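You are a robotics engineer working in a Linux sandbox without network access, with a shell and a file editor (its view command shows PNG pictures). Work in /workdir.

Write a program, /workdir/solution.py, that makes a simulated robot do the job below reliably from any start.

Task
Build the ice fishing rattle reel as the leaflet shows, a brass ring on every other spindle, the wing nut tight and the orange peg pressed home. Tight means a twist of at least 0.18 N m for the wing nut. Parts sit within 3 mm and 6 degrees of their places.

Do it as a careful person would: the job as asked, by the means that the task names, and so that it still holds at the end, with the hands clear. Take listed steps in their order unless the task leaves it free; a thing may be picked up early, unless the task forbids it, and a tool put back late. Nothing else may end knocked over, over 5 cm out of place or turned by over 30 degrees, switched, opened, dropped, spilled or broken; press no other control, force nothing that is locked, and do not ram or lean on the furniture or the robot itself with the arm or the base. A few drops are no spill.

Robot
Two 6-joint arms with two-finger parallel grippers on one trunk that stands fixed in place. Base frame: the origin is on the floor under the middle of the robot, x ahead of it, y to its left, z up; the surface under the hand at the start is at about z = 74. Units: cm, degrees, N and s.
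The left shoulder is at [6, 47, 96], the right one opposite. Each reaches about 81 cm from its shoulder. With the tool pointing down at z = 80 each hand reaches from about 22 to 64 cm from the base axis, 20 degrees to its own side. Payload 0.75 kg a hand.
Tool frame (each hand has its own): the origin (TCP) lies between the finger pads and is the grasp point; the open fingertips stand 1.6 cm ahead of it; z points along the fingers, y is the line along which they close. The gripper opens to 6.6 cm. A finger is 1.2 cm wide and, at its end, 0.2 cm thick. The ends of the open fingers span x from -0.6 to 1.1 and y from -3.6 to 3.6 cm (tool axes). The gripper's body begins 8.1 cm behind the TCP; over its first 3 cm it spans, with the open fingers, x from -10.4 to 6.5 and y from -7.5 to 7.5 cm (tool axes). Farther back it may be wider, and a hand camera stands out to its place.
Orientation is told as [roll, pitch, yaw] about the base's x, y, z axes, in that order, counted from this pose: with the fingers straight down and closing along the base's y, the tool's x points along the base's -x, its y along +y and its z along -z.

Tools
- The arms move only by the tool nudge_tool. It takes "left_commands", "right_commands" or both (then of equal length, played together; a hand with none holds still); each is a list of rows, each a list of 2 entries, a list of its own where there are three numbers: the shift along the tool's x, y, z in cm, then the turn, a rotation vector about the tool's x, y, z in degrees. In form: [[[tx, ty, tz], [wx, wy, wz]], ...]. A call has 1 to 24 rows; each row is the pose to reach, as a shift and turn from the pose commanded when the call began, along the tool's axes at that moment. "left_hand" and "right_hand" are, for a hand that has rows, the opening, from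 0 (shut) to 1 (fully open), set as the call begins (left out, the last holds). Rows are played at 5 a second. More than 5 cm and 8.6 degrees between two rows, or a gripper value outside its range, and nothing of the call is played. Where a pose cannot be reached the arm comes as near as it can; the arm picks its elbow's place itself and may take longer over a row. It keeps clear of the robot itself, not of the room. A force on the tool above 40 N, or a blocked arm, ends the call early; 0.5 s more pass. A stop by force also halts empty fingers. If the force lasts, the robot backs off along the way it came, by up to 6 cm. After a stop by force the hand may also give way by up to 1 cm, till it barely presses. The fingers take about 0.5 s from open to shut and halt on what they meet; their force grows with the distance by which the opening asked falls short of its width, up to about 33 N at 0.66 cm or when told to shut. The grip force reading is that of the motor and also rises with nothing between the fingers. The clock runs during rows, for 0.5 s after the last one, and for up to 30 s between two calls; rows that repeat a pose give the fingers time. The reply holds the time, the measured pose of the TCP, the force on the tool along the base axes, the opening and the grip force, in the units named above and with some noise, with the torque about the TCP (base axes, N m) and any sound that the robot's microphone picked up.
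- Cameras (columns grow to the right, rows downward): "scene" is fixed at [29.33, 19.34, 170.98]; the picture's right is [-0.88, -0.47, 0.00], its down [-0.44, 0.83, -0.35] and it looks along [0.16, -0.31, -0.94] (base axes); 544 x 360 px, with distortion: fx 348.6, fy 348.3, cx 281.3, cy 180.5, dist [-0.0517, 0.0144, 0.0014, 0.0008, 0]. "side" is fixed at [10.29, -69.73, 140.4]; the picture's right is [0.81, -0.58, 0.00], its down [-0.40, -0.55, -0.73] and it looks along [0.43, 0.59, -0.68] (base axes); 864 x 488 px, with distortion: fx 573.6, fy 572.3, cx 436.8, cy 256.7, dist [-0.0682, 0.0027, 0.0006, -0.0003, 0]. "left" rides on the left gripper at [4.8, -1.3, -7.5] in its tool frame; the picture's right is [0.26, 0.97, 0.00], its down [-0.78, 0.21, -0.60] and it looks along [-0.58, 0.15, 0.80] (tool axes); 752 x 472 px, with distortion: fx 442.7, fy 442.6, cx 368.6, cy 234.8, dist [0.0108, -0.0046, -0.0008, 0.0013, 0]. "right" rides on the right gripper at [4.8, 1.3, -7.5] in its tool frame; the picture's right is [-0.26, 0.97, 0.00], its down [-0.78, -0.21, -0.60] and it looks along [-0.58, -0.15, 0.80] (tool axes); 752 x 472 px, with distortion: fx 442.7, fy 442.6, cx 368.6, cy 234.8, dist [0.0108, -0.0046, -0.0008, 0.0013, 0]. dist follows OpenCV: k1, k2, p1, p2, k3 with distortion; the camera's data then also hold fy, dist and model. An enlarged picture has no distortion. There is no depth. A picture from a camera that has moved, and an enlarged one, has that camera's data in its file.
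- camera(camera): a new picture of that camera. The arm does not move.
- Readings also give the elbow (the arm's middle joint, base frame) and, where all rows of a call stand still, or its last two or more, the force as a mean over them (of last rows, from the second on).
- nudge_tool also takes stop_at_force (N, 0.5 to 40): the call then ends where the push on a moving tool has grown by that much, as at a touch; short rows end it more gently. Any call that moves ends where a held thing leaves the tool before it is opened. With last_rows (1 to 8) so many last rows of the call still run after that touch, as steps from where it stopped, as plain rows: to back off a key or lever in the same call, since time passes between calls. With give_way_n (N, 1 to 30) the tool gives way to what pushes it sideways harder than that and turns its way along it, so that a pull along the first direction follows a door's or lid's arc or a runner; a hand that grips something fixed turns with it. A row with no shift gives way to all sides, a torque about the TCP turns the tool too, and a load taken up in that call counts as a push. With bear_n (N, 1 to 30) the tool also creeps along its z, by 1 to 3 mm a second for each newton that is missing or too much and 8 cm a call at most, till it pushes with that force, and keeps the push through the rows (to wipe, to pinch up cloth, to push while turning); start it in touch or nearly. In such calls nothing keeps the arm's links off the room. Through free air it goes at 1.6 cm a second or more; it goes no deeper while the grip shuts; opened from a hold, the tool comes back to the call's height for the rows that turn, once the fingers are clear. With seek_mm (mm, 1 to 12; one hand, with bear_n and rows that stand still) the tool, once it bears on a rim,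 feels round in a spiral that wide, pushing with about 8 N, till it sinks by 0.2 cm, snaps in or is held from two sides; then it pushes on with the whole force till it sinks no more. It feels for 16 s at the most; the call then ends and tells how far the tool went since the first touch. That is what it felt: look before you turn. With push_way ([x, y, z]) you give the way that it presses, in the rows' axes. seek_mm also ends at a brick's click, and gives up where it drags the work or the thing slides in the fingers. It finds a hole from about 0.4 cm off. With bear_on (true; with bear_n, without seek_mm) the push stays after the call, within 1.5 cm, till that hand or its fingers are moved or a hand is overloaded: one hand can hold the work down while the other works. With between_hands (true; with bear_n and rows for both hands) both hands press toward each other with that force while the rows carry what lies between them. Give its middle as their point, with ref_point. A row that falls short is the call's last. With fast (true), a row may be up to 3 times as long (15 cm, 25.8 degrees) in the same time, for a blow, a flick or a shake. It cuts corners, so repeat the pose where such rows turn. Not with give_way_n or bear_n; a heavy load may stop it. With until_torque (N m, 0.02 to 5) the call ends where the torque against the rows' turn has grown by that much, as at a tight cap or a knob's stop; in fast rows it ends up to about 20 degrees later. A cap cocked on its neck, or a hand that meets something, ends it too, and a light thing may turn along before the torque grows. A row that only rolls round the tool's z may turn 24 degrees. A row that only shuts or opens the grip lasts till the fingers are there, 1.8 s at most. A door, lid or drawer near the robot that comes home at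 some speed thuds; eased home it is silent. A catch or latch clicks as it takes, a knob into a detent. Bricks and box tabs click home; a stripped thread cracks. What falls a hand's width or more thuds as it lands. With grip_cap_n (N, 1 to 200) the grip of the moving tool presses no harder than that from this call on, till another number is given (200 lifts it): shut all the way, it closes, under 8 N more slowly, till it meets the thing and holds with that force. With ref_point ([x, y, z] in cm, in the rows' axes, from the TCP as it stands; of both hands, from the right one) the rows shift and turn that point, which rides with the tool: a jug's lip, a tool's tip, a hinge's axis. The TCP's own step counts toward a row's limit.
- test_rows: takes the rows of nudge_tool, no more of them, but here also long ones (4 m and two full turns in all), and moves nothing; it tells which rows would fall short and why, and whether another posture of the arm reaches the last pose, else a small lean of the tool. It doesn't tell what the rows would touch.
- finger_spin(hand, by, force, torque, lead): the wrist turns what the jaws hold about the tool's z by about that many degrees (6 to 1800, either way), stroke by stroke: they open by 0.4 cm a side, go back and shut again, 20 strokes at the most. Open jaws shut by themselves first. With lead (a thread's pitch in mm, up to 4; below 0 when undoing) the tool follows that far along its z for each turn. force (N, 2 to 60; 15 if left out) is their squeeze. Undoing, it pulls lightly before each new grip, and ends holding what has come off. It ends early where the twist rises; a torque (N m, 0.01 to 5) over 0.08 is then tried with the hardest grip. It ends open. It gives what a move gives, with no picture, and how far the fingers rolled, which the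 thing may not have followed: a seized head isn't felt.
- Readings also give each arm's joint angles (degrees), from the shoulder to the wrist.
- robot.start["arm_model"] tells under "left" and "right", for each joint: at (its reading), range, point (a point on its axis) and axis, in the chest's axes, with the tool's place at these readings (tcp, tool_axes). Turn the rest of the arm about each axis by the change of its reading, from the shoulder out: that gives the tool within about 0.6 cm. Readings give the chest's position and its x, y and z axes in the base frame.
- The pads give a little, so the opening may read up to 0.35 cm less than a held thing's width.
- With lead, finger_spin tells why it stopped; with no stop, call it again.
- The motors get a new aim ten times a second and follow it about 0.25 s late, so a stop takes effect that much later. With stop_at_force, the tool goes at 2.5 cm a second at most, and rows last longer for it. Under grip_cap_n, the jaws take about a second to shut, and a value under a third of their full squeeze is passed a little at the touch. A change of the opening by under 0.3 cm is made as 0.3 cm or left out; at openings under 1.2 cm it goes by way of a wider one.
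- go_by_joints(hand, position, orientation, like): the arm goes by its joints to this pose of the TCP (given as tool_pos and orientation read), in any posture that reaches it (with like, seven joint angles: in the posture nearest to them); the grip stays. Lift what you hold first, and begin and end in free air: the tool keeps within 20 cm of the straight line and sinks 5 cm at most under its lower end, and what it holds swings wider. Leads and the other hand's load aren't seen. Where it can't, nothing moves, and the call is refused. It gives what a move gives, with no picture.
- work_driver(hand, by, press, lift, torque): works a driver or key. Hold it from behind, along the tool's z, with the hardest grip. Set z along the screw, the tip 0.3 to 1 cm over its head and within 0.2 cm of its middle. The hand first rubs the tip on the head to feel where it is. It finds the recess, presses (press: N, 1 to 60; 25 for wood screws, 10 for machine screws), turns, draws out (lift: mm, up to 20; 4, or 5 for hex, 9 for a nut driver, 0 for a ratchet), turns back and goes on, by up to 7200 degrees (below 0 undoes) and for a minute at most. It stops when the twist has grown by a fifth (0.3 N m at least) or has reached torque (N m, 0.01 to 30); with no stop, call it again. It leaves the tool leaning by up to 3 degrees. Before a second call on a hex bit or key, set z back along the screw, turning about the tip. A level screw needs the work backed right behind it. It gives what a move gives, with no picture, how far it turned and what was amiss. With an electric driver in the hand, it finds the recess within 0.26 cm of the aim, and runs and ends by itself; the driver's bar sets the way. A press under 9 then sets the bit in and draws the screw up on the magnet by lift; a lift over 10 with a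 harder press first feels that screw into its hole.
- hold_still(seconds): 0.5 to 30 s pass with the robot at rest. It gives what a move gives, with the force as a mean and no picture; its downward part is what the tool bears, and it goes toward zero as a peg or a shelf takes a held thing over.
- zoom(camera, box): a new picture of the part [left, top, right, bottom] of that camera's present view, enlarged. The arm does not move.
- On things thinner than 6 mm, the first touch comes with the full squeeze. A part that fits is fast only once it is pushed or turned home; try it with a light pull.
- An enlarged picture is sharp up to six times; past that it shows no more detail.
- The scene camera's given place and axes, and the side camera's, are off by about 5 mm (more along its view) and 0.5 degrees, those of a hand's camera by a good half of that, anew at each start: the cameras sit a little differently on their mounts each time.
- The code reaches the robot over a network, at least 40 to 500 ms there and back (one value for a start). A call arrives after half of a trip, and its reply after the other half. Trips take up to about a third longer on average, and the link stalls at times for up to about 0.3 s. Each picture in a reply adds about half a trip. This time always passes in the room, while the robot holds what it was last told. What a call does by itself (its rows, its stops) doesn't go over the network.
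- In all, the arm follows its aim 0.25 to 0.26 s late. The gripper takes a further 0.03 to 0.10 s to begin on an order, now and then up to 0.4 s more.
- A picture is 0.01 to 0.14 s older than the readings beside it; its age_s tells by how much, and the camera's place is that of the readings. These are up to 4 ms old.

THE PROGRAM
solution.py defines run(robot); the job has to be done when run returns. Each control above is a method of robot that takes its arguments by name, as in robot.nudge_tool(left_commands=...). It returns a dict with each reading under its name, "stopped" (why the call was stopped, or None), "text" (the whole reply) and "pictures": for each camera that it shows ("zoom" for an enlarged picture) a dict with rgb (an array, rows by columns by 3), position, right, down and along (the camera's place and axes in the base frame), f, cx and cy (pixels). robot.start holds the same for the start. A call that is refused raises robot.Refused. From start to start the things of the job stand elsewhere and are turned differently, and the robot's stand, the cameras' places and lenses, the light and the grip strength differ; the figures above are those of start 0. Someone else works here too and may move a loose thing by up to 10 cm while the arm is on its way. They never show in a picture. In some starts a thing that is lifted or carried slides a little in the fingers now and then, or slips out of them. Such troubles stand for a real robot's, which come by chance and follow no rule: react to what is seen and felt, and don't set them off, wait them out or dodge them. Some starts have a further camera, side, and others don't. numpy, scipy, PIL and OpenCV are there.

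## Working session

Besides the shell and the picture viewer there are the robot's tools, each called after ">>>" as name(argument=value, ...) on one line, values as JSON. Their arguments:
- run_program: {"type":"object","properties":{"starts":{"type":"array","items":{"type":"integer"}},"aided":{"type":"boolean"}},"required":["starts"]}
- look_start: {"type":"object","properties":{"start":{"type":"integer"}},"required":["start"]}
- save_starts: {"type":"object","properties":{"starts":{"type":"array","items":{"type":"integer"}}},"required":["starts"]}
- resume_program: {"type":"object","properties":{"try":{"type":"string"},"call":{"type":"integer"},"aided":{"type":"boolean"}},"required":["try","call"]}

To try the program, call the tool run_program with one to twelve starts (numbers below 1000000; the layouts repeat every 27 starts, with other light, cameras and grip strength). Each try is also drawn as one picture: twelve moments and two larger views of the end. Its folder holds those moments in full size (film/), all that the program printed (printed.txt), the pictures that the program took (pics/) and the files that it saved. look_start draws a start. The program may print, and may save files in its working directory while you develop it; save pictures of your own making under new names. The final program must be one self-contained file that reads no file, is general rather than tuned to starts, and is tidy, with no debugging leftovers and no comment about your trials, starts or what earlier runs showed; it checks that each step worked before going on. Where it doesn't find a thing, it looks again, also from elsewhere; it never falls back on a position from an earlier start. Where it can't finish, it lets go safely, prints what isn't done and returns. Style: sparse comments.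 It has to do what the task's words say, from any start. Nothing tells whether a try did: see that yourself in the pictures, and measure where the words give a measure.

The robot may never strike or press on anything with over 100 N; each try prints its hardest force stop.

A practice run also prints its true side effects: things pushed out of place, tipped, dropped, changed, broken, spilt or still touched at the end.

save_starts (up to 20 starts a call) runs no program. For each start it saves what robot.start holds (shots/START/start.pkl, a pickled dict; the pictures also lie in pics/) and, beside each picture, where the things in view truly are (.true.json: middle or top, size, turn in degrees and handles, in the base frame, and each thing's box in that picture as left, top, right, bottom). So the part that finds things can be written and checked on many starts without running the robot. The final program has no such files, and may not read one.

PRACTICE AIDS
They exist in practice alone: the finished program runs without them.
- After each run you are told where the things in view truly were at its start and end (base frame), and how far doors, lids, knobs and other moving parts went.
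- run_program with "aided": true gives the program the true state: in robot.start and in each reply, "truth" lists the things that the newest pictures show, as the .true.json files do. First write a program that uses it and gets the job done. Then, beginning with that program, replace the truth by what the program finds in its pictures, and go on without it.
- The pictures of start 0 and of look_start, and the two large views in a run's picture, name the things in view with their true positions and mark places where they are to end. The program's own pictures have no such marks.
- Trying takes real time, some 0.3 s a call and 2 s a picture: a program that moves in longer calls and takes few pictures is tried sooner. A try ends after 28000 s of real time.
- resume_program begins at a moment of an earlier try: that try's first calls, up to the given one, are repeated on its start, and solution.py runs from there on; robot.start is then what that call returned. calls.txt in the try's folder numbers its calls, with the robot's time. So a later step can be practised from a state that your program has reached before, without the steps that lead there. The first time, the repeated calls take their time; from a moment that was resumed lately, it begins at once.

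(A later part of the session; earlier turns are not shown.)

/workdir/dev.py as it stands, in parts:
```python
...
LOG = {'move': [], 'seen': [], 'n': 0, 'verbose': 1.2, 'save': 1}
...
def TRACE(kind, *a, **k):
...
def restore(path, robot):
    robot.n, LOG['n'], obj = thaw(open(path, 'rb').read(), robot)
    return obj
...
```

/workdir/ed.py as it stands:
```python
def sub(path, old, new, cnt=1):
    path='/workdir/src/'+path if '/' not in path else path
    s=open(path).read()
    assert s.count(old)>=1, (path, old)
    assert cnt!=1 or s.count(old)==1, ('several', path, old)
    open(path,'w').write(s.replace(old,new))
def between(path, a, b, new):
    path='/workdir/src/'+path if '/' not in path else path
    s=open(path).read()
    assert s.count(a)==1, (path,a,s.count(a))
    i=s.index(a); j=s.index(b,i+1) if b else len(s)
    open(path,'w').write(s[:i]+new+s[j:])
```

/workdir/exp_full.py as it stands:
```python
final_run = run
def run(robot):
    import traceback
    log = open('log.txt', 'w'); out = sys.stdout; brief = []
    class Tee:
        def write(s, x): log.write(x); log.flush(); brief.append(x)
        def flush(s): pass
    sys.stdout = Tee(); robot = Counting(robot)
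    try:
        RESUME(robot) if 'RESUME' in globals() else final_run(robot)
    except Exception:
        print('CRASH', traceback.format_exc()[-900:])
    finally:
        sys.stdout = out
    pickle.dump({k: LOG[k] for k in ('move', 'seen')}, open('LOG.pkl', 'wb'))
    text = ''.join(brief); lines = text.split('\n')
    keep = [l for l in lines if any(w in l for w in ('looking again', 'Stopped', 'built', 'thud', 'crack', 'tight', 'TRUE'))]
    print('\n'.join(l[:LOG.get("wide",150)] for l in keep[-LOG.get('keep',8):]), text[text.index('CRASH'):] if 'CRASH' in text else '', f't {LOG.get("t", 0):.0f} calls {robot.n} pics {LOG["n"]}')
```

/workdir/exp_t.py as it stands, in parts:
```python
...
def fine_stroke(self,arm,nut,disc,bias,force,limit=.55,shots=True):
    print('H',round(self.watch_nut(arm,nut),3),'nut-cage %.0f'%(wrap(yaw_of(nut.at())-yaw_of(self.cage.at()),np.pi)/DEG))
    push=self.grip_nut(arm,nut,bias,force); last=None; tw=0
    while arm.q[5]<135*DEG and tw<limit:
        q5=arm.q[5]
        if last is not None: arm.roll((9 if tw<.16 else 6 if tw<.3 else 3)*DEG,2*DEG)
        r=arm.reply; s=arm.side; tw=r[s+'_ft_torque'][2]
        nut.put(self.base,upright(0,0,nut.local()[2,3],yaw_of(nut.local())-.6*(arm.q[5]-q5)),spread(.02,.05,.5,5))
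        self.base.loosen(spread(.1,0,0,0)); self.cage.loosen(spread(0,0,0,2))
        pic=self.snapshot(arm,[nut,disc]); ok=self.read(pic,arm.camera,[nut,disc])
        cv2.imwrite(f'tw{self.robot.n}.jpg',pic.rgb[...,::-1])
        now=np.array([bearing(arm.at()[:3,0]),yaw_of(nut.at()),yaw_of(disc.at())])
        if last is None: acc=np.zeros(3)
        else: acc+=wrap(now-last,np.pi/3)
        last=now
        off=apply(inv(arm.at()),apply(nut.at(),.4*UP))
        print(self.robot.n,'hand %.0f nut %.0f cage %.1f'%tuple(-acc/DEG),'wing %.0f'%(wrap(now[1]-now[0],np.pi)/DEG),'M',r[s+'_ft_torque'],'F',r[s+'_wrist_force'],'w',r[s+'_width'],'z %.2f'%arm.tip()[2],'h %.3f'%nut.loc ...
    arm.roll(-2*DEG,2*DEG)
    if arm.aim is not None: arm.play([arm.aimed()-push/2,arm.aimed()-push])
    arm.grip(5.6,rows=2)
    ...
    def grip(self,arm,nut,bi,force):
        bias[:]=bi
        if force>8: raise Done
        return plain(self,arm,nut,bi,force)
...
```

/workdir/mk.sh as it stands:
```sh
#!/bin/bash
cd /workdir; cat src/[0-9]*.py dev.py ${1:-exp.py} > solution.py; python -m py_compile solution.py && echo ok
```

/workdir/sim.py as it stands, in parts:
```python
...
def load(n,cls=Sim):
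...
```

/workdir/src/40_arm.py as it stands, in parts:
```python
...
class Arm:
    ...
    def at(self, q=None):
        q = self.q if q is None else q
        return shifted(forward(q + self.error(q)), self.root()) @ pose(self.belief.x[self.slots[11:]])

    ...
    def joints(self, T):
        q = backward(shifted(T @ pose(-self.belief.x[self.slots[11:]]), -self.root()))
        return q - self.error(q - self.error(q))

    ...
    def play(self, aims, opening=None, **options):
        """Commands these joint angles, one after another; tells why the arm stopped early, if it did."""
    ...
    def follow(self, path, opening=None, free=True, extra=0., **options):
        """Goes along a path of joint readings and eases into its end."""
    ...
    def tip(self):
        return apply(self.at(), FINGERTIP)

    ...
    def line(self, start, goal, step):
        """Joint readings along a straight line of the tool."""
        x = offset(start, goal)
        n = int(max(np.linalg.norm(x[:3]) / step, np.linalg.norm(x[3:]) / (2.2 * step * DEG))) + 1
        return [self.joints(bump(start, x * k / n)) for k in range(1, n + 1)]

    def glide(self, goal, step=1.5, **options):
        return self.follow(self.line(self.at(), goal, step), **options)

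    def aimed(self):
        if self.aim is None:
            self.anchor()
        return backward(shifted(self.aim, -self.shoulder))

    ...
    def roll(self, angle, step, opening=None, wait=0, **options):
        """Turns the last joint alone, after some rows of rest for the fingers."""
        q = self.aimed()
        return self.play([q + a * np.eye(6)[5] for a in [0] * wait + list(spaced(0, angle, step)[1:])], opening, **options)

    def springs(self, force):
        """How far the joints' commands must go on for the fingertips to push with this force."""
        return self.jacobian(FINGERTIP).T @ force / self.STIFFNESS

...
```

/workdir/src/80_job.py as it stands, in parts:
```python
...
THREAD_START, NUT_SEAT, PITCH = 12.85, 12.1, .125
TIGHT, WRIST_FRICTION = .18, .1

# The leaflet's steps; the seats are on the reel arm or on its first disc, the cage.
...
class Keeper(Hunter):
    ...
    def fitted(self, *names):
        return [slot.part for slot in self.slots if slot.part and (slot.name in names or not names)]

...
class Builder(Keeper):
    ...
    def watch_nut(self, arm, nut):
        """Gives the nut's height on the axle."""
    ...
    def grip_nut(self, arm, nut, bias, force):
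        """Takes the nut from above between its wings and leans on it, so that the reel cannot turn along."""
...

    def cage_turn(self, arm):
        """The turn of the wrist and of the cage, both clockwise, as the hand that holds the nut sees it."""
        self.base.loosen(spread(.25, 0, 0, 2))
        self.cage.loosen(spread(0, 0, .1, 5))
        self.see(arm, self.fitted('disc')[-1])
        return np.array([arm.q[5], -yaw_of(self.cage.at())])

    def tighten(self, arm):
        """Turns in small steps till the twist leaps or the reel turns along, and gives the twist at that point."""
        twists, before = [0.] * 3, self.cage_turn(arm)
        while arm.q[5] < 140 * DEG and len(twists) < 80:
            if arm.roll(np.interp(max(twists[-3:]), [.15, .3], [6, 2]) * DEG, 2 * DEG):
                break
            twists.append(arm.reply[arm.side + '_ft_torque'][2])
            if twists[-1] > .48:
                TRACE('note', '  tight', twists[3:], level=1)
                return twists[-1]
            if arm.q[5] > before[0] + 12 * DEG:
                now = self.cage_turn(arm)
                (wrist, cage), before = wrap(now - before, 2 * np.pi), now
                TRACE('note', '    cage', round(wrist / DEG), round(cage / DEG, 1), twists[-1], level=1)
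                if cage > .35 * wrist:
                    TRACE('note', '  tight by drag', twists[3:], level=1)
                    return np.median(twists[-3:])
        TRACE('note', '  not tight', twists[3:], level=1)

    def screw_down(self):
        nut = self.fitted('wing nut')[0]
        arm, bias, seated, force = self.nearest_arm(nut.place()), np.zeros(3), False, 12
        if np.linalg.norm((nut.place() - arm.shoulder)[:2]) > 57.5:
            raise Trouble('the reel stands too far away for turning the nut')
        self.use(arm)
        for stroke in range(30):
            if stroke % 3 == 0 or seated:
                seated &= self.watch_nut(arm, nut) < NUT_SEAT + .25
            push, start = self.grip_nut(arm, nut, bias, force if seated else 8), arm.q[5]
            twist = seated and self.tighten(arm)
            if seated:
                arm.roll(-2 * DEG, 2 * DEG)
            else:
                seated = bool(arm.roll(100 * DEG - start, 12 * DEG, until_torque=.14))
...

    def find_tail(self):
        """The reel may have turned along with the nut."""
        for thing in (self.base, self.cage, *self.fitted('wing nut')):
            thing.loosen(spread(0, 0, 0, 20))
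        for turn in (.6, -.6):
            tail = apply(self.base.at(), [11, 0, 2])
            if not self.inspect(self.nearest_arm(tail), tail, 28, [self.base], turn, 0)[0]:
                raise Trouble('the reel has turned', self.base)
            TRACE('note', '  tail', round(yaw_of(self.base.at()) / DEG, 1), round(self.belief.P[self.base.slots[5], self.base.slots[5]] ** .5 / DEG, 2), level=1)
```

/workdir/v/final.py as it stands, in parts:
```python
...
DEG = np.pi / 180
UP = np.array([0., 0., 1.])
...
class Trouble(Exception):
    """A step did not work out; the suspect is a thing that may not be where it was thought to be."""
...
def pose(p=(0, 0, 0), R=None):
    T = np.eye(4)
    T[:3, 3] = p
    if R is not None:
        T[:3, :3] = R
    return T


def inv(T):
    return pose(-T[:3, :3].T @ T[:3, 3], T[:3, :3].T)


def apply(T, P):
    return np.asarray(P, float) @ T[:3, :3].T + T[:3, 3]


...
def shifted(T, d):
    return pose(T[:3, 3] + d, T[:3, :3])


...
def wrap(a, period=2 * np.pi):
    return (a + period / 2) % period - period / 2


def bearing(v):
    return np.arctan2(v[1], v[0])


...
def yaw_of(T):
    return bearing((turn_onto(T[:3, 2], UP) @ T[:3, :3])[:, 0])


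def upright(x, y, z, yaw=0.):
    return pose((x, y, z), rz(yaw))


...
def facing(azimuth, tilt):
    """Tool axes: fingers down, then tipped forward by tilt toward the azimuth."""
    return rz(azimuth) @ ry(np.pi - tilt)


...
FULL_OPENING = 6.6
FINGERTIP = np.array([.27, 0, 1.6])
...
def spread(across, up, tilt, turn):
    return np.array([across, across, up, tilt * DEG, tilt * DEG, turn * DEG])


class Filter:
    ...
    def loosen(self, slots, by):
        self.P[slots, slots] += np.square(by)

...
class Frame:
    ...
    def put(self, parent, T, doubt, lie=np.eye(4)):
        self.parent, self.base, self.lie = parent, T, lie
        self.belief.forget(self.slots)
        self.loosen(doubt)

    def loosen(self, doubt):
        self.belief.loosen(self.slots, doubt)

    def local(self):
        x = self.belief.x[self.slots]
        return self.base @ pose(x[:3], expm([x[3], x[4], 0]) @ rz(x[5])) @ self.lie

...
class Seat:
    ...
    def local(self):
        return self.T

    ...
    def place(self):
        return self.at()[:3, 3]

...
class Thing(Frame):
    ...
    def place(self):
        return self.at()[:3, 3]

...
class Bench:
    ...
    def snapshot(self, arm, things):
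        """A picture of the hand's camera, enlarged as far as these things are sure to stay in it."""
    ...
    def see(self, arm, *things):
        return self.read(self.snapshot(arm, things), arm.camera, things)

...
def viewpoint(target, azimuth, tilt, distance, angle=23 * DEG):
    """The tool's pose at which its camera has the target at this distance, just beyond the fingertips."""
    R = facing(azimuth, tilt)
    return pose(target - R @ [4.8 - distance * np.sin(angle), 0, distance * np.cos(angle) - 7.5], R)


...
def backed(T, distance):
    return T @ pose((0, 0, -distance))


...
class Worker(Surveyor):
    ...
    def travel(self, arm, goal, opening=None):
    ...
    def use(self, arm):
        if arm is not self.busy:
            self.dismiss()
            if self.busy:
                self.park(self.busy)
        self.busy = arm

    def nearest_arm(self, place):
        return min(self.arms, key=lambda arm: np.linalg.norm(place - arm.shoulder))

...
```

```bash
cd /workdir; cat $(ls -d runs/06*_start345 | tail -1)/log.txt | cut -c1-150
```

```text
H 12.149 nut-cage 75
388 hand -0 nut -0 cage -0.0 wing -1 M [0.01, 0.08, 0.07] F [2.2, -2.7, 27.1] w 1.56 z 86.37 h 12.143 x -0.22 lean 0.0
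390 hand 9 nut 0 cage 0.1 wing 8 M [0.05, 0.06, 0.03] F [1.8, -3.0, 23.9] w 1.57 z 86.23 h 12.146 x -0.22 lean 0.0
392 hand 17 nut 1 cage 0.3 wing 15 M [-0.09, -0.01, 0.14] F [0.7, -2.1, 21.4] w 1.58 z 86.15 h 12.151 x -0.21 lean 0.1
394 hand 25 nut 6 cage 0.5 wing 19 M [-0.01, 0.01, 0.2] F [0.5, -1.6, 23.2] w 1.59 z 86.11 h 12.158 x -0.18 lean 0.1
396 hand 31 nut 11 cage 0.6 wing 20 M [0.0, 0.04, 0.26] F [2.0, -3.6, 22.5] w 1.59 z 86.08 h 12.154 x -0.18 lean 0.2
398 hand 37 nut 14 cage 0.8 wing 23 M [0.02, 0.04, 0.26] F [0.7, -2.5, 19.3] w 1.61 z 86.07 h 12.160 x -0.20 lean 0.1
400 hand 43 nut 16 cage 0.9 wing 27 M [0.09, 0.09, 0.23] F [2.0, -5.0, 23.1] w 1.63 z 86.04 h 12.153 x -0.25 lean 0.1
402 hand 49 nut 20 cage 1.0 wing 28 M [-0.03, -0.02, 0.31] F [-0.3, -0.7, 23.5] w 1.63 z 86.03 h 12.150 x -0.27 lean 0.1
404 hand 52 nut 23 cage 1.1 wing 28 M [-0.01, 0.03, 0.3] F [1.2, -3.8, 24.3] w 1.63 z 86.03 h 12.148 x -0.27 lean 0.1
406 hand 55 nut 26 cage 1.2 wing 28 M [-0.06, -0.1, 0.31] F [0.6, -0.4, 20.6] w 1.63 z 86.04 h 12.153 x -0.28 lean 0.2
408 hand 58 nut 28 cage 1.3 wing 29 M [-0.12, -0.04, 0.32] F [-1.0, -1.4, 21.9] w 1.63 z 86.05 h 12.156 x -0.28 lean 0.2
410 hand 61 nut 31 cage 1.4 wing 29 M [-0.13, -0.03, 0.35] F [-2.1, 1.1, 20.9] w 1.63 z 86.03 h 12.151 x -0.28 lean 0.3
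412 hand 63 nut 33 cage 1.5 wing 30 M [-0.17, 0.08, 0.38] F [-2.7, 0.6, 21.0] w 1.63 z 86.03 h 12.151 x -0.29 lean 0.4
414 hand 66 nut 36 cage 1.6 wing 30 M [0.05, 0.17, 0.43] F [0.1, -1.2, 24.8] w 1.63 z 86.02 h 12.147 x -0.29 lean 0.4
416 hand 71 nut 40 cage 1.7 wing 30 M [-0.27, 0.02, 0.37] F [-0.6, -0.6, 20.0] w 1.63 z 86.02 h 12.145 x -0.30 lean 0.4
418 hand 73 nut 43 cage 2.0 wing 30 M [0.14, 0.17, 0.2] F [1.6, -4.3, 24.7] w 1.63 z 86.02 h 12.156 x -0.29 lean 0.4
420 hand 79 nut 48 cage 2.7 wing 30 M [-0.04, -0.02, 0.3] F [0.1, -0.8, 25.4] w 1.63 z 86.01 h 12.165 x -0.27 lean 0.5
422 hand 82 nut 52 cage 3.0 wing 30 M [-0.02, -0.01, 0.31] F [-1.8, 0.8, 25.0] w 1.63 z 86.00 h 12.169 x -0.27 lean 0.4
424 hand 85 nut 54 cage 3.2 wing 30 M [0.04, 0.02, 0.3] F [0.6, -0.8, 25.7] w 1.63 z 86.02 h 12.180 x -0.27 lean 0.5
426 hand 88 nut 57 cage 3.4 wing 30 M [-0.01, 0.0, 0.34] F [-1.0, 0.3, 26.3] w 1.63 z 86.02 h 12.183 x -0.27 lean 0.4
428 hand 92 nut 61 cage 3.2 wing 30 M [0.14, 0.15, 0.16] F [1.9, -3.2, 25.8] w 1.63 z 86.00 h 12.177 x -0.26 lean 0.3
430 hand 98 nut 67 cage 3.2 wing 30 M [0.14, 0.15, 0.27] F [1.4, -3.0, 24.8] w 1.63 z 86.00 h 12.178 x -0.26 lean 0.2
432 hand 102 nut 72 cage 4.5 wing 30 M [-0.13, 0.04, 0.33] F [-1.1, 0.9, 24.6] w 1.63 z 86.01 h 12.185 x -0.26 lean 0.5
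434 hand 105 nut 75 cage 5.7 wing 29 M [-0.08, 0.0, 0.42] F [-1.9, 2.5, 25.7] w 1.63 z 86.00 h 12.183 x -0.25 lean 0.5
436 hand 109 nut 79 cage 5.8 wing 29 M [-0.18, -0.1, 0.3] F [-3.3, 3.0, 23.9] w 1.63 z 86.01 h 12.185 x -0.25 lean 0.5
438 hand 111 nut 81 cage 5.7 wing 30 M [-0.17, -0.02, 0.31] F [-2.4, 1.3, 24.5] w 1.63 z 86.01 h 12.187 x -0.25 lean 0.5
440 hand 116 nut 85 cage 5.1 wing 30 M [-0.09, -0.03, 0.19] F [-2.7, 2.0, 24.3] w 1.62 z 86.01 h 12.174 x -0.26 lean 0.6
442 hand 122 nut 91 cage 4.9 wing 30 M [-0.01, -0.21, 0.12] F [-3.2, 4.1, 21.5] w 1.62 z 86.01 h 12.175 x -0.26 lean 0.8
444 hand 131 nut 100 cage 5.1 wing 30 M [0.22, -0.07, 0.13] F [-2.5, 2.5, 27.4] w 1.62 z 86.01 h 12.180 x -0.25 lean 0.7
446 hand 139 nut 109 cage 5.4 wing 29 M [0.22, 0.08, 0.22] F [-0.4, 1.8, 27.3] w 1.62 z 86.00 h 12.181 x -0.25 lean 0.7
448 hand 146 nut 115 cage 5.2 wing 30 M [0.21, 0.06, 0.22] F [-2.0, 1.1, 25.9] w 1.62 z 85.98 h 12.175 x -0.25 lean 0.7
450 hand 152 nut 121 cage 5.2 wing 30 M [0.2, 0.01, 0.16] F [-1.4, 1.0, 25.9] w 1.62 z 86.00 h 12.176 x -0.26 lean 0.7
452 hand 157 nut 127 cage 5.2 wing 30 M [-0.09, -0.27, 0.14] F [-2.6, 4.1, 20.8] w 1.62 z 86.00 h 12.179 x -0.26 lean 0.7
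454 hand 166 nut 136 cage 5.3 wing 30 M [-0.14, -0.09, 0.18] F [-4.0, 4.1, 21.7] w 1.62 z 85.99 h 12.175 x -0.26 lean 0.6
456 hand 169 nut 138 cage 5.4 wing 30 M [0.1, -0.14, 0.66] F [-3.5, 3.3, 22.2] w 1.63 z 85.98 h 12.171 x -0.25 lean 0.7
H 12.173 nut-cage -59
463 hand -0 nut -0 cage -0.0 wing -0 M [-0.18, -0.07, 0.0] F [-1.1, 1.9, 21.6] w 1.52 z 86.38 h 12.184 x -0.27 lean 0.2
465 hand 8 nut -1 cage 0.0 wing 9 M [0.07, 0.03, 0.14] F [-1.5, 0.0, 25.3] w 1.51 z 86.27 h 12.188 x -0.37 lean 0.3
467 hand 18 nut -0 cage -0.0 wing 18 M [-0.03, 0.01, -0.04] F [-4.2, 6.5, 24.1] w 1.48 z 86.17 h 12.200 x -0.54 lean 0.8
469 hand 23 nut -0 cage 0.1 wing 23 M [0.38, 0.08, 0.62] F [-3.2, 2.4, 23.9] w 1.48 z 86.10 h 12.192 x -0.56 lean 0.9
H 12.169 nut-cage -59
476 hand -0 nut -0 cage -0.0 wing 0 M [-0.09, 0.04, 0.0] F [-1.9, 2.4, 22.5] w 1.57 z 86.35 h 12.174 x -0.00 lean 0.1
478 hand 8 nut -1 cage -0.0 wing 9 M [-0.09, -0.01, 0.06] F [-1.3, 1.8, 22.3] w 1.58 z 86.20 h 12.171 x -0.01 lean 0.1
480 hand 16 nut -0 cage 0.0 wing 17 M [0.0, 0.06, 0.18] F [0.1, -1.6, 25.7] w 1.59 z 86.11 h 12.172 x -0.07 lean 0.3
482 hand 22 nut -0 cage 0.1 wing 23 M [-0.06, -0.04, 0.26] F [-2.6, 1.8, 23.2] w 1.62 z 86.04 h 12.176 x -0.16 lean 0.4
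484 hand 28 nut -0 cage -0.0 wing 28 M [-0.11, -0.04, 0.28] F [-2.6, 2.3, 23.9] w 1.63 z 86.00 h 12.155 x -0.24 lean 0.6
486 hand 30 nut 0 cage -0.0 wing 30 M [0.47, -0.06, 0.87] F [-1.0, -0.6, 26.8] w 1.65 z 85.99 h 12.146 x -0.26 lean 0.8
H 12.155 nut-cage -59
```

```bash
cd /workdir
cat > t.py <<'E'
from ed import *
f='src/80_job.py'
between(f,"    def cage_turn(self, arm):","    def find_tail(self):",'''    def cage_turn(self, arm):
        """The turn of the wrist and of the cage, both clockwise, as the hand that holds the nut sees it."""
        self.base.loosen(spread(.25, 0, 0, 2))
        self.cage.loosen(spread(0, 0, .1, 5))
        self.see(arm, self.fitted('disc')[-1])
        return np.array([arm.q[5], -yaw_of(self.cage.at())])

    def tighten(self, arm):
        """Turns in small steps till the twist is firm or the reel turns along, and gives the twist at that point."""
        twists, before = [0.] * 3, self.cage_turn(arm)
        while arm.q[5] < 140 * DEG and len(twists) < 120:
            high = max(twists[-3:]) > .3
            if arm.roll((1.5 if high else 3) * DEG, 2 * DEG):
                break
            twists.append(arm.reply[arm.side + '_ft_torque'][2])
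            if twists[-1] > FIRM:
                TRACE('note', '  firm', *twists[3:][-24:], level=1)
                return twists[-1]
            if arm.q[5] > before[0] + (9 if high else 16) * DEG:
                now = self.cage_turn(arm)
                (wrist, cage), before = wrap(now - before), now
                if cage > .45 * wrist:
                    TRACE('note', '  drag', round(wrist / DEG), round(cage / DEG, 1), *twists[3:][-24:], level=1)
                    return np.median(twists[-3:])
        TRACE('note', '  open end', *twists[3:][-24:], level=1)
        return 0.

    def end_stroke(self, arm, nut, push, turn, doubt):
        """Takes the weight off the nut, which has gone on by about this turn."""
        height = max(NUT_SEAT, nut.local()[2, 3] - PITCH * turn / (2 * np.pi))
        nut.put(self.base, upright(0, 0, height, yaw_of(nut.local()) - turn), spread(.02, .1, 1, doubt))
        if arm.aim is not None:
            arm.play([arm.aimed() - push / 2, arm.aimed() - push])

    def run_down(self, arm, nut, bias):
        """Turns the nut in long strokes till it is near its seat and goes hard."""
        hard = False
        for stroke in range(30):
            if stroke % 3 == 0 or hard:
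                arm.grip(5.6, rows=2)
                if self.watch_nut(arm, nut) < NUT_SEAT + .25 and hard:
                    return
            push, start = self.grip_nut(arm, nut, bias, 8), arm.q[5]
            hard = arm.roll(100 * DEG - start, 12 * DEG, until_torque=.14)
            TRACE('note', '  stroke', stroke, round((arm.q[5] - start) / DEG), arm.width, bool(hard), level=1.2)
            self.end_stroke(arm, nut, push, arm.q[5] - start - 15 * DEG * bool(hard), 20 if hard else 6)
        raise Trouble('the wing nut does not run down')

    def screw_down(self):
        """The wrist also reads what rubs on the way, so the nut is tight only when a new, firm try does not move it."""
        nut = self.fitted('wing nut')[0]
        arm, bias, force = self.nearest_arm(nut.place()), np.zeros(3), 12
        if np.linalg.norm((nut.place() - arm.shoulder)[:2]) > 57.5:
            raise Trouble('the reel stands too far away for turning the nut')
        self.use(arm)
        self.run_down(arm, nut, bias)
        for _ in range(12):
            before = yaw_of(inv(self.cage.at()) @ nut.at())
            push, start = self.grip_nut(arm, nut, bias, force), arm.q[5]
            twist = self.tighten(arm)
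            turn = arm.q[5] - start
            arm.roll(-2 * DEG, 2 * DEG)
            self.end_stroke(arm, nut, push, max(turn - 28 * DEG, 0), 15)
            arm.grip(5.6, rows=2)
            down = self.watch_nut(arm, nut) < NUT_SEAT + .2
            gain = wrap(before - yaw_of(inv(self.cage.at()) @ nut.at()), np.pi)
            TRACE('note', '  tight?', 'twist', twist, 'turn', round(turn / DEG), 'gain', round(gain / DEG, 1), 'force', force, level=1)
            if down and turn < 90 * DEG and abs(gain) < 3 * DEG and twist > (FIRM if force < 16 else TIGHT + .15):
                self.tight = True
                return self.find_tail()
            force = min(force + 2 * (0 < twist <= FIRM), 16)
        raise Trouble('the wing nut did not come tight')

''')
sub(f,"TIGHT, WRIST_FRICTION = .18, .1\n","TIGHT, FIRM = .18, .48  # N m: the twist asked for, and the wrist's reading that allows for friction\n")
E
PYTHONPATH=/workdir python t.py; cat exp_full.py > exp_t.py; cat >> exp_t.py <<'E'
def RESUME(robot):
    b=restore('/workdir/runs/056_start%d/ck_%d.pkl'%CASE,robot); LOG['keep']=6
    b.screw_down()
CASE=(345,318)
E
./mk.sh exp_t.py
```

```text
ok
```

>>> resume_program(try="056_start345", call=318)

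```text
start 345: the program ran to its end; ended at 1118 s after 150 calls; force stops 0; side effects: none; picture: runs/063_start345/film.png
truly, at the start (base frame, cm): reel arm middle [41.2, 2.9, 80.5], turned -174.0 degrees; nylon spacer middle [28.7, -13.1, 74.6], turned -30.0 degrees; reel disc middle [38.9, 17.8, 75.2], turned -89.0 degrees; reel disc middle [53.7, 23.1, 75.2], turned 99.0 degrees; hub sleeve middle [25.0, 3.2, 75.6], turned -147.0 degrees; cage spindle middle [42.1, -19.7, 78.5], turned -99.0 degrees; cage spindle middle [46.4, -20.4, 78.5], turned -99.0 degrees; cage spindle middle [41.5, -23.6, 78.5], turned -99.0 degrees; cage spindle middle [45.8, -24.3, 78.5], turned -99.0 degrees; cage spindle middle [40.8, -27.6, 78.5], turned -99.0 degrees; cage spindle middle [45.2, -28.3, 78.5], turned -99.0 degrees; rattle ring middle [28.2, -17.9, 74.6], turned -6.0 degrees; rattle ring middle [44.3, -12.8, 74.6], turned -154.0 degrees; rattle ring middle [25.6, -45.4, 74.6], turned -120.0 degrees; drag washer middle [23.1, -22.6, 76.2], turned -91.0 degrees; steel collar middle [23.0, -27.1, 76.2], turned -91.0 degrees
truly, at the end (base frame, cm): reel arm middle [37.2, -3.0, 80.5], turned -95.0 degrees; reel disc middle [37.7, 2.8, 78.4], turned -98.0 degrees; reel disc middle [37.7, 2.8, 84.0], turned 81.0 degrees; cage spindle middle [41.1, 0.0, 80.5], turned -87.0 degrees; cage spindle middle [37.1, -1.6, 80.5], turned -87.0 degrees; cage spindle middle [41.8, 4.3, 80.5], turned -157.0 degrees; cage spindle middle [33.6, 1.1, 80.5], turned -67.0 degrees; cage spindle middle [38.4, 7.1, 80.5], turned -99.0 degrees; cage spindle middle [34.3, 5.5, 80.5], turned -146.0 degrees; rattle ring middle [37.2, -1.7, 78.8], turned 171.0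 degrees; drag washer middle [37.7, 2.8, 85.3], turned 141.0 degrees; steel collar middle [37.7, 2.7, 85.8], turned 143.0 degrees; wing nut middle [37.7, 2.8, 87.1], turned -132.0 degrees; line guide peg middle [34.6, -33.9, 74.8], turned -142.0 degrees; spindle stand middle [43.6, -23.9, 75.1], turned -99.0 degrees; parts board middle [23.0, -27.6, 75.4], turned -91.0 degrees
  tight? twist 0.49 turn 80 gain 49.3 force 12
  tight? twist 0.51 turn 42 gain 2.9 force 12  t 1117 calls 468 pics 86
```

```bash
cd /workdir; grep -v land $(ls -d runs/06*_start345 | tail -1)/log.txt | tail -18 | cut -c1-200
```

```text
  stroke 6 181 1.59 False
  stroke 7 180 1.58 False
  stroke 8 180 1.54 False
  nut at [-0.    0.   12.37] base [37.3   2.58]
  stroke 9 181 1.51 False
  stroke 10 180 1.65 False
  stroke 11 180 1.51 False
  nut at [-0.01  0.   12.17] base [37.51  2.5 ]
  stroke 12 121 1.55 True
  nut at [-0.   -0.01 12.14] base [37.76  2.47]
  firm 0.25 0.23 0.26 0.31 0.32 0.32 0.29 0.26 0.34 0.34 0.37 0.38 0.36 0.36 0.4 0.4 0.39 0.39 0.43 0.47 0.45 0.48 0.48 0.49
  nut at [-0.   -0.   12.14] base [37.62  2.55]
  tight? twist 0.49 turn 80 gain 49.3 force 12
  firm 0.07 0.07 0.08 0.12 0.12 0.2 0.22 0.23 0.23 0.18 0.12 0.18 0.38 0.41 0.46 0.45 0.51
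  nut at [-0.   -0.   12.14] base [37.61  2.65]
  tight? twist 0.51 turn 42 gain 2.9 force 12
  tail -95.6 0.31
  tail -95.6 0.25
```

```bash
cd /workdir; cat exp_full.py > exp_t.py; cat >> exp_t.py <<'E'
def tip_stroke(self,arm,nut,disc,bias,force,limit=.55,steps=8):
    print('H',round(self.watch_nut(arm,nut),3),'nut-cage %.0f'%(wrap(yaw_of(nut.at())-yaw_of(self.cage.at()),np.pi)/DEG),'nut %.0f cage %.0f'%(yaw_of(nut.at())/DEG,yaw_of(self.cage.at())/DEG))
    goal = apply(self.base.at(), (nut.local()[2, 3] + 1.0) * UP)
    for _ in range(4):
        q = arm.joints(pose(goal + bias + 1.6 * UP, facing(yaw_of(nut.at())+np.pi/2, 0)))
        q[5] = wrap(q[5] + 35 * DEG, np.pi) - 35 * DEG
        above = shifted(arm.at(q), 1.5*UP); high = arm.joints(above)
        arm.follow([np.r_[high[:5], arm.q[5]], high] + arm.line(above, arm.at(q), .4), opening=5.6)
        miss = apply(arm.at(), 1.6 * UP) - goal; bias -= .5 * miss
        if abs(miss[2]) < .2 and np.linalg.norm(miss[:2]) < .2: break
    q, push = arm.aimed(), arm.springs(-force * UP)
    arm.play([q] * 4 + [q + push / 2, q + push], 0)
    start=arm.q[5]; tw=0; out=[]; z0=arm.tip()[2]; w0=arm.width
    for k in range(steps):
        if tw>limit or arm.width<3.4: break
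        arm.roll((10 if tw<.16 else 6 if tw<.3 else 3)*DEG,3*DEG)
        tw=arm.reply[arm.side+'_ft_torque'][2]; out.append('%.0f:%.2f'%((arm.q[5]-start)/DEG,tw))
    print('   ',*out,'w',w0,arm.width,'z %.2f %.2f'%(z0,arm.tip()[2]))
    turn=arm.q[5]-start
    arm.roll(-1.5*DEG,2*DEG)
    self.end_stroke(arm,nut,push,turn,12)
    arm.grip(5.6,rows=2)
    return tw>limit
def RESUME(robot):
    b=restore('/workdir/runs/056_start%d/ck_%d.pkl'%CASE,robot); LOG['keep']=1; LOG['save']=0; LOG['verbose']=0
    nut = b.fitted('wing nut')[0]; disc=b.fitted('disc')[-1]; arm=b.nearest_arm(nut.place()); bias=np.zeros(3)
    class Done(Exception): pass
    plain=Builder.grip_nut; n=[0]
    def grip(self,arm,nut,bi,force):
        bias[:]=bi; n[0]+=1
        if n[0]>12: raise Done
        return plain(self,arm,nut,bi,force)
    Builder.grip_nut=grip
    try: b.screw_down()
    except Done: pass
    Builder.grip_nut=plain; hard=0
    for k in range(9):
        hard+=tip_stroke(b,arm,nut,disc,bias,11)
        if hard>1: break
    print('H',round(b.watch_nut(arm,nut),3),'nut-cage %.0f'%(wrap(yaw_of(nut.at())-yaw_of(b.cage.at()),np.pi)/DEG))
    T=viewpoint(nut.place(),bearing(nut.place()-arm.shoulder),57*DEG,14); b.travel(arm,T,opening=FULL_OPENING)
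    cv2.imwrite('side.png',b.snapshot(arm,[nut,*b.fitted('washer')]).rgb[...,::-1])
CASE=(345,318)
E
./mk.sh exp_t.py
```

```text
ok
```

>>> resume_program(try="056_start345", call=318)

```text
start 345: the program ran to its end; ended at 1137 s after 148 calls; force stops 0; side effects: none; picture: runs/064_start345/film.png
truly, at the start (base frame, cm): reel arm middle [41.2, 2.9, 80.5], turned -174.0 degrees; nylon spacer middle [28.7, -13.1, 74.6], turned -30.0 degrees; reel disc middle [38.9, 17.8, 75.2], turned -89.0 degrees; reel disc middle [53.7, 23.1, 75.2], turned 99.0 degrees; hub sleeve middle [25.0, 3.2, 75.6], turned -147.0 degrees; cage spindle middle [42.1, -19.7, 78.5], turned -99.0 degrees; cage spindle middle [46.4, -20.4, 78.5], turned -99.0 degrees; cage spindle middle [41.5, -23.6, 78.5], turned -99.0 degrees; cage spindle middle [45.8, -24.3, 78.5], turned -99.0 degrees; cage spindle middle [40.8, -27.6, 78.5], turned -99.0 degrees; cage spindle middle [45.2, -28.3, 78.5], turned -99.0 degrees; rattle ring middle [28.2, -17.9, 74.6], turned -6.0 degrees; rattle ring middle [44.3, -12.8, 74.6], turned -154.0 degrees; rattle ring middle [25.6, -45.4, 74.6], turned -120.0 degrees; drag washer middle [23.1, -22.6, 76.2], turned -91.0 degrees; steel collar middle [23.0, -27.1, 76.2], turned -91.0 degrees
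truly, at the end (base frame, cm): reel arm middle [35.9, -1.6, 80.5], turned -100.0 degrees; reel disc middle [37.0, 4.2, 78.4], turned -104.0 degrees; reel disc middle [37.0, 4.2, 84.0], turned 76.0 degrees; cage spindle middle [40.1, 1.1, 80.5], turned -91.0 degrees; cage spindle middle [35.9, -0.1, 80.5], turned -90.0 degrees; cage spindle middle [41.2, 5.4, 80.5], turned -162.0 degrees; cage spindle middle [32.8, 2.9, 80.5], turned -71.0 degrees; cage spindle middle [38.1, 8.4, 80.5], turned -103.0 degrees; rattle ring middle [35.9, 0.0, 78.8], turned 165.0 degrees; drag washer middle [37.0, 4.1, 85.4], turned 138.0 degrees; steel collar middle [37.0, 4.1, 85.8], turned 137.0 degrees; wing nut middle [37.0, 4.1, 87.1], turned -117.0 degrees; line guide peg middle [34.6, -33.9, 74.8], turned -142.0 degrees; parts board middle [23.0, -27.6, 75.4], turned -91.0 degrees; spindle stand middle [43.6, -23.9, 75.1], turned -99.0 degrees; leaflet middle [74.0, -1.4, 87.3], turned -85.0 degrees
 CRASH Traceback (most recent call last):
  File "solution.py", line 2645, in run
    RESUME(robot) if 'RESUME' in globals() else final_run(robot)
    ~~~~~~^^^^^^^
  File "solution.py", line 2694, in RESUME
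    T=viewpoint(nut.place(),bearing(nut.place()-arm.shoulder),57*DEG,14); b.travel(arm,T,opening=FULL_OPENING)
                                                                          ~~~~~~~~^^^^^^^^^^^^^^^^^^^^^^^^^^^^
  File "solution.py", line 1493, in travel
    arm.follow(arm.line(here, up, 2.5) + swing + arm.line(above, goal, 2.5), opening)
    ~~~~~~~~~~^^^^^^^^^^^^^^^^^^^^^^^^^^^^^^^^^^^^^^^^^^^^^^^^^^^^^^^^^^^^^^^^^^^^^^^
  File "solution.py", line 848, in follow
    raise Trouble(f'the {self.side} arm was stopped on its way')
<run_path>.Trouble: the left arm was stopped on its way

 t 1137 calls 466 pics 82
```

```bash
cd /workdir; d=$(ls -d runs/06*_start345 | tail -1); cat $d/log.txt | cut -c1-200; cp $d/side.png v/side.png
```

```text
H 12.195 nut-cage 3 nut 28 cage 25
    10:0.05 19:0.06 30:0.04 w 3.43 3.39 z 85.64 85.40
H 12.186 nut-cage -26 nut -1 cage 25
    9:0.08 19:0.06 w 3.43 3.39 z 85.69 85.43
H 12.15 nut-cage -44 nut -19 cage 25
    9:0.11 19:0.10 29:0.15 39:0.12 49:0.14 59:0.16 64:0.17 70:0.22 w 3.44 3.41 z 85.67 85.59
H 12.105 nut-cage 68 nut -88 cage 23
    8:0.22 w 3.55 3.39 z 85.78 85.47
H 12.125 nut-cage 64 nut -93 cage 23
    8:0.25 14:0.15 w 3.46 3.38 z 85.80 85.49
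H 12.113 nut-cage 58 nut -100 cage 22
    8:0.24 14:0.27 21:0.18 w 3.52 3.35 z 85.78 85.39
H 12.114 nut-cage 52 nut -111 cage 17
    8:0.23 14:0.19 w 3.56 3.39 z 85.86 85.56
H 12.111 nut-cage 47 nut -118 cage 15
    9:0.03 w 3.43 3.29 z 85.64 85.16
H 12.13 nut-cage 47 nut -118 cage 15
    9:0.17 w 3.46 3.35 z 85.69 85.33
H 12.115 nut-cage 47
   t 1135.3 left hand out of reach, approached as far as the arm can: row 7 (row 7: joint 4 at its end (1 is at the shoulder); short by 1.1 cm and 2.0 degrees) 
   t 1137.3 left hand out of reach, approached as far as the arm can: row 1 (row 1: joint 4 at its end (1 is at the shoulder); short by 1.0 cm and 2.0 degrees) 
CRASH Traceback (most recent call last):
  File "solution.py", line 2645, in run
    RESUME(robot) if 'RESUME' in globals() else final_run(robot)
    ~~~~~~^^^^^^^
  File "solution.py", line 2694, in RESUME
    T=viewpoint(nut.place(),bearing(nut.place()-arm.shoulder),57*DEG,14); b.travel(arm,T,opening=FULL_OPENING)
                                                                          ~~~~~~~~^^^^^^^^^^^^^^^^^^^^^^^^^^^^
  File "solution.py", line 1493, in travel
    arm.follow(arm.line(here, up, 2.5) + swing + arm.line(above, goal, 2.5), opening)
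    ~~~~~~~~~~^^^^^^^^^^^^^^^^^^^^^^^^^^^^^^^^^^^^^^^^^^^^^^^^^^^^^^^^^^^^^^^^^^^^^^^
  File "solution.py", line 848, in follow
    raise Trouble(f'the {self.side} arm was stopped on its way')
<run_path>.Trouble: the left arm was stopped on its way
cp: cannot stat 'runs/064_start345/side.png': No such file or directory
```

View /workdir/v/side.png

```text
The path /workdir/v/side.png does not exist. Please provide a valid path.
```

```bash
cd /workdir
python - <<'E'
import json,glob
f=sorted(glob.glob('/workdir/shots/0/pics/*.true.json'))[0]
d=json.load(open(f)); print(d.keys())
for t in d['things']:
    if t['name'] in ('wing nut','steel collar','drag washer','reel arm','reel disc','hub sleeve','nylon spacer'): print(t)
for k in d:
    if k!='things': print(k,str(d[k])[:600])
E
```

```text
dict_keys(['time_s', 'things'])
{'name': 'reel arm', 'centre': [47.4, -9.6, 80.5], 'size': [22.7, 11.0, 13.0], 'yaw': -82.0, 'tilt': 0, 'foot_top_z': [74.0, 87.0], 'box': [173, 121, 253, 226]}
{'name': 'nylon spacer', 'centre': [42.9, 7.4, 74.6], 'size': [2.2, 2.2, 1.2], 'yaw': 10.0, 'tilt': 0, 'foot_top_z': [74.0, 75.2], 'box': [307, 144, 330, 171]}
{'name': 'reel disc', 'centre': [46.1, 21.3, 75.2], 'size': [12.0, 12.0, 2.4], 'yaw': -91.0, 'tilt': 0, 'foot_top_z': [74.0, 76.4], 'box': [388, 156, 502, 258]}
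{'name': 'reel disc', 'centre': [61.9, 16.7, 75.2], 'size': [12.0, 12.0, 2.4], 'yaw': 3.0, 'tilt': 0, 'foot_top_z': [74.0, 76.4], 'box': [317, 270, 417, 345]}
{'name': 'hub sleeve', 'centre': [33.1, 9.2, 75.6], 'size': [2.6, 2.6, 3.2], 'yaw': -179.0, 'tilt': 0, 'foot_top_z': [74.0, 77.1], 'box': [345, 37, 379, 82]}
{'name': 'drag washer', 'centre': [36.2, -14.8, 76.2], 'size': [2.8, 2.8, 0.4], 'yaw': -91.0, 'tilt': 0, 'foot_top_z': [76.0, 76.4], 'box': [8, 6, 54, 49]}
{'name': 'steel collar', 'centre': [36.2, -19.3, 76.2], 'size': [2.2, 2.2, 0.5], 'yaw': -91.0, 'tilt': 0, 'foot_top_z': [76.0, 76.5]}
time_s 0.0
```

```bash
cd /workdir; cat > exp_tail.py <<'E'
def hold_tail(b,arm):
    other=next(a for a in b.arms if a is not arm)
    point=apply(b.base.at(),[12.3,0,2]); R=facing(bearing(point-other.shoulder),40*DEG)
    T=pose(point+.25*UP-R@FINGERTIP,R)
    b.travel(other,backed(T,6),opening=0)
    other.glide(shifted(T,1.2*UP),.8); other.glide(shifted(T,-.2*UP),.4,free=False)
    q=other.aimed(); push=other.springs(-14*UP); other.play([q+push/2,q+push,q+push])
    print('tail held',other.tip()-point,other.reply[other.side+'_wrist_force'])
def free_stroke(self,arm,nut,bias,way,limit,span=170,height=.5):
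    h=self.watch_nut(arm,nut)
    print('H %.3f nut %.0f cage %.1f'%(h,yaw_of(nut.at())/DEG,yaw_of(self.cage.at())/DEG))
    goal = apply(self.base.at(), (nut.local()[2, 3] + height) * UP)
    for _ in range(4):
        q = arm.joints(pose(goal + bias + 1.6 * UP, facing(yaw_of(nut.at()), 0)))
        q[5] = wrap(q[5] + way*75 * DEG, np.pi) - way*75 * DEG
        above = shifted(arm.at(q), UP); high = arm.joints(above)
        arm.follow([np.r_[high[:5], arm.q[5]], high] + arm.line(above, arm.at(q), .4), opening=5.6)
        miss = apply(arm.at(), 1.6 * UP) - goal; bias -= .5 * miss
        if abs(miss[2]) < .15 and np.linalg.norm(miss[:2]) < .2: break
    arm.grip(0,rows=4)
    start=arm.q[5]; tw=0; out=[]; z0=arm.tip()[2]; w0=arm.width
    while tw<limit and abs(arm.q[5]-start)<span*DEG and way*arm.q[5]<140*DEG:
        arm.roll(way*(8 if tw<.13 else 5 if tw<.3 else 2.5)*DEG,3*DEG)
        tw=way*arm.reply[arm.side+'_ft_torque'][2]; out.append('%.0f:%.2f'%((arm.q[5]-start)/DEG,tw))
    print('   ',*out,'w',w0,arm.width,'z %.2f %.2f'%(z0,arm.tip()[2]))
    turn=arm.q[5]-start
    arm.roll(-way*1.5*DEG,2*DEG)
    nut.put(self.base, upright(0,0,nut.local()[2,3],yaw_of(nut.local())-turn+way*20*DEG),spread(.02,.1,1,20))
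    arm.grip(5.6,rows=3)
    return tw>=limit
def first_strokes(b,count):
    nut = b.fitted('wing nut')[0]; arm=b.nearest_arm(nut.place()); bias=np.zeros(3)
    class Done(Exception): pass
    plain=Builder.grip_nut; n=[0]
    def grip(self,arm,nut,bi,force):
        bias[:]=bi; n[0]+=1
        if n[0]>count: raise Done
        return plain(self,arm,nut,bi,force)
    Builder.grip_nut=grip
    try: b.screw_down()
    except Done: pass
    Builder.grip_nut=plain; arm.grip(5.6,rows=2)
    return arm,nut,bias
E
cat exp_full.py exp_tail.py > exp_t.py; cat >> exp_t.py <<'E'
def RESUME(robot):
    b=restore('/workdir/runs/056_start%d/ck_%d.pkl'%CASE,robot); LOG['keep']=1; LOG['save']=0; LOG['verbose']=0
    arm,nut,bias=first_strokes(b,11)
    hold_tail(b,arm)
    for k in range(5):
        if free_stroke(b,arm,nut,bias,1,.5): break
    free_stroke(b,arm,nut,bias,1,.5)
    free_stroke(b,arm,nut,bias,-1,.7,140)
    for k in range(2):
        if free_stroke(b,arm,nut,bias,1,.5): break
    print('H %.3f nut %.0f cage %.1f'%(b.watch_nut(arm,nut),yaw_of(nut.at())/DEG,yaw_of(b.cage.at())/DEG))
CASE=(340,310)
E
./mk.sh exp_t.py
```

```text
ok
```

>>> resume_program(try="056_start340", call=310)

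```text
start 340: the program ran to its end; ended at 1042 s after 203 calls; force stops 0; side effects: rr arm is still touched; picture: runs/065_start340/film.png
truly, at the start (base frame, cm): reel arm middle [46.9, -5.9, 80.5], turned 93.0 degrees; nylon spacer middle [26.7, 14.8, 74.6], turned -154.0 degrees; reel disc middle [41.7, 20.9, 75.2], turned -7.0 degrees; reel disc middle [59.6, 15.2, 75.2], turned 94.0 degrees; hub sleeve middle [26.0, 3.6, 75.6], turned -144.0 degrees; cage spindle middle [41.9, -23.4, 78.5], turned -68.0 degrees; cage spindle middle [45.9, -21.7, 78.5], turned -68.0 degrees; cage spindle middle [43.3, -27.1, 78.5], turned -68.0 degrees; cage spindle middle [47.4, -25.5, 78.5], turned -68.0 degrees; cage spindle middle [44.8, -30.8, 78.5], turned -68.0 degrees; cage spindle middle [48.9, -29.2, 78.5], turned -68.0 degrees; rattle ring middle [63.0, 3.9, 74.6], turned 72.0 degrees; rattle ring middle [61.0, -18.3, 74.6], turned -69.0 degrees; rattle ring middle [58.1, -12.0, 74.6], turned 49.0 degrees; drag washer middle [33.3, -18.3, 76.2], turned -103.0 degrees; steel collar middle [32.3, -22.7, 76.2], turned -103.0 degrees
truly, at the end (base frame, cm): reel arm middle [42.4, -5.1, 80.5], turned 98.0 degrees; nylon spacer middle [43.3, -10.9, 76.6], turned -58.0 degrees; reel disc middle [43.3, -10.9, 84.0], turned 77.0 degrees; reel disc middle [43.3, -10.9, 78.4], turned 77.0 degrees; hub sleeve middle [43.3, -10.9, 81.2], turned 112.0 degrees; cage spindle middle [46.5, -13.9, 80.5], turned -115.0 degrees; cage spindle middle [39.1, -12.1, 80.5], turned -70.0 degrees; cage spindle middle [44.3, -6.6, 80.5], turned -4.0 degrees; cage spindle middle [42.3, -15.1, 80.5], turned -57.0 degrees; cage spindle middle [47.5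, -9.6, 80.5], turned -70.0 degrees; cage spindle middle [40.1, -7.8, 80.5], turned -91.0 degrees; rattle ring middle [42.3, -15.1, 78.8], turned -76.0 degrees; rattle ring middle [40.1, -7.8, 78.8], turned -129.0 degrees; rattle ring middle [47.5, -9.7, 78.8], turned 20.0 degrees; drag washer middle [43.3, -10.8, 85.4], turned -153.0 degrees; steel collar middle [43.3, -10.9, 85.8], turned -141.0 degrees
  t 1042 calls 513 pics 74
```

```bash
cd /workdir; d=$(ls -d runs/06*_start340 | tail -1); cat $d/log.txt | cut -c1-500
```

```text
tail held [0.06 0.08 0.34] [7.5, -9.4, 29.1]
H 12.194 nut -56 cage 17.8
    7:0.04 15:0.01 23:0.02 31:0.03 39:0.04 47:0.02 55:0.06 63:-0.01 71:0.06 79:0.07 87:0.09 95:0.04 103:0.05 111:0.06 119:0.02 127:0.05 135:0.10 143:0.02 151:0.07 159:0.11 167:0.08 175:0.11 w 1.52 1.52 z 86.63 86.57
H 12.132 nut 130 cage 17.2
    7:0.13 12:0.10 20:0.14 24:0.17 29:0.16 35:0.13 40:0.10 47:0.20 52:0.21 57:0.18 62:0.24 67:0.24 72:0.18 78:0.15 82:0.14 87:0.27 92:0.30 94:0.35 97:0.35 98:0.32 101:0.37 104:0.39 106:0.38 108:0.38 110:0.46 113:0.45 116:0.46 118:0.46 120:0.54 w 1.54 1.54 z 86.49 86.51
H 12.082 nut 48 cage 16.4
    7:0.06 15:0.15 19:0.24 24:0.20 30:0.19 35:0.13 38:0.36 40:0.55 w 1.54 1.52 z 86.51 86.50
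H 12.091 nut 47 cage 16.4
    -7:0.10 -15:0.16 -19:0.23 -24:0.22 -30:0.21 -35:0.14 -38:0.36 -41:0.43 -43:0.41 -46:0.40 -49:0.39 -51:0.33 -54:0.34 -56:0.34 -59:0.30 -61:0.30 -64:0.26 -69:0.27 -74:0.27 -79:0.21 -85:0.19 -90:0.16 -95:0.16 -100:0.14 -105:0.10 -113:0.10 -121:0.06 -129:0.08 -137:0.09 -145:0.06 w 1.52 1.52 z 86.54 86.59
H 12.135 nut 154 cage 17.7
    7:0.07 15:0.09 23:0.10 31:0.11 39:0.11 47:0.10 55:0.18 60:0.13 65:0.12 73:0.19 78:0.16 83:0.20 88:0.22 92:0.28 97:0.25 103:0.22 108:0.16 112:0.25 117:0.30 119:0.31 122:0.30 124:0.29 129:0.35 131:0.28 136:0.45 139:0.44 141:0.43 143:0.50 w 1.54 1.54 z 86.49 86.49
H 12.113 nut 49 cage 16.9
```

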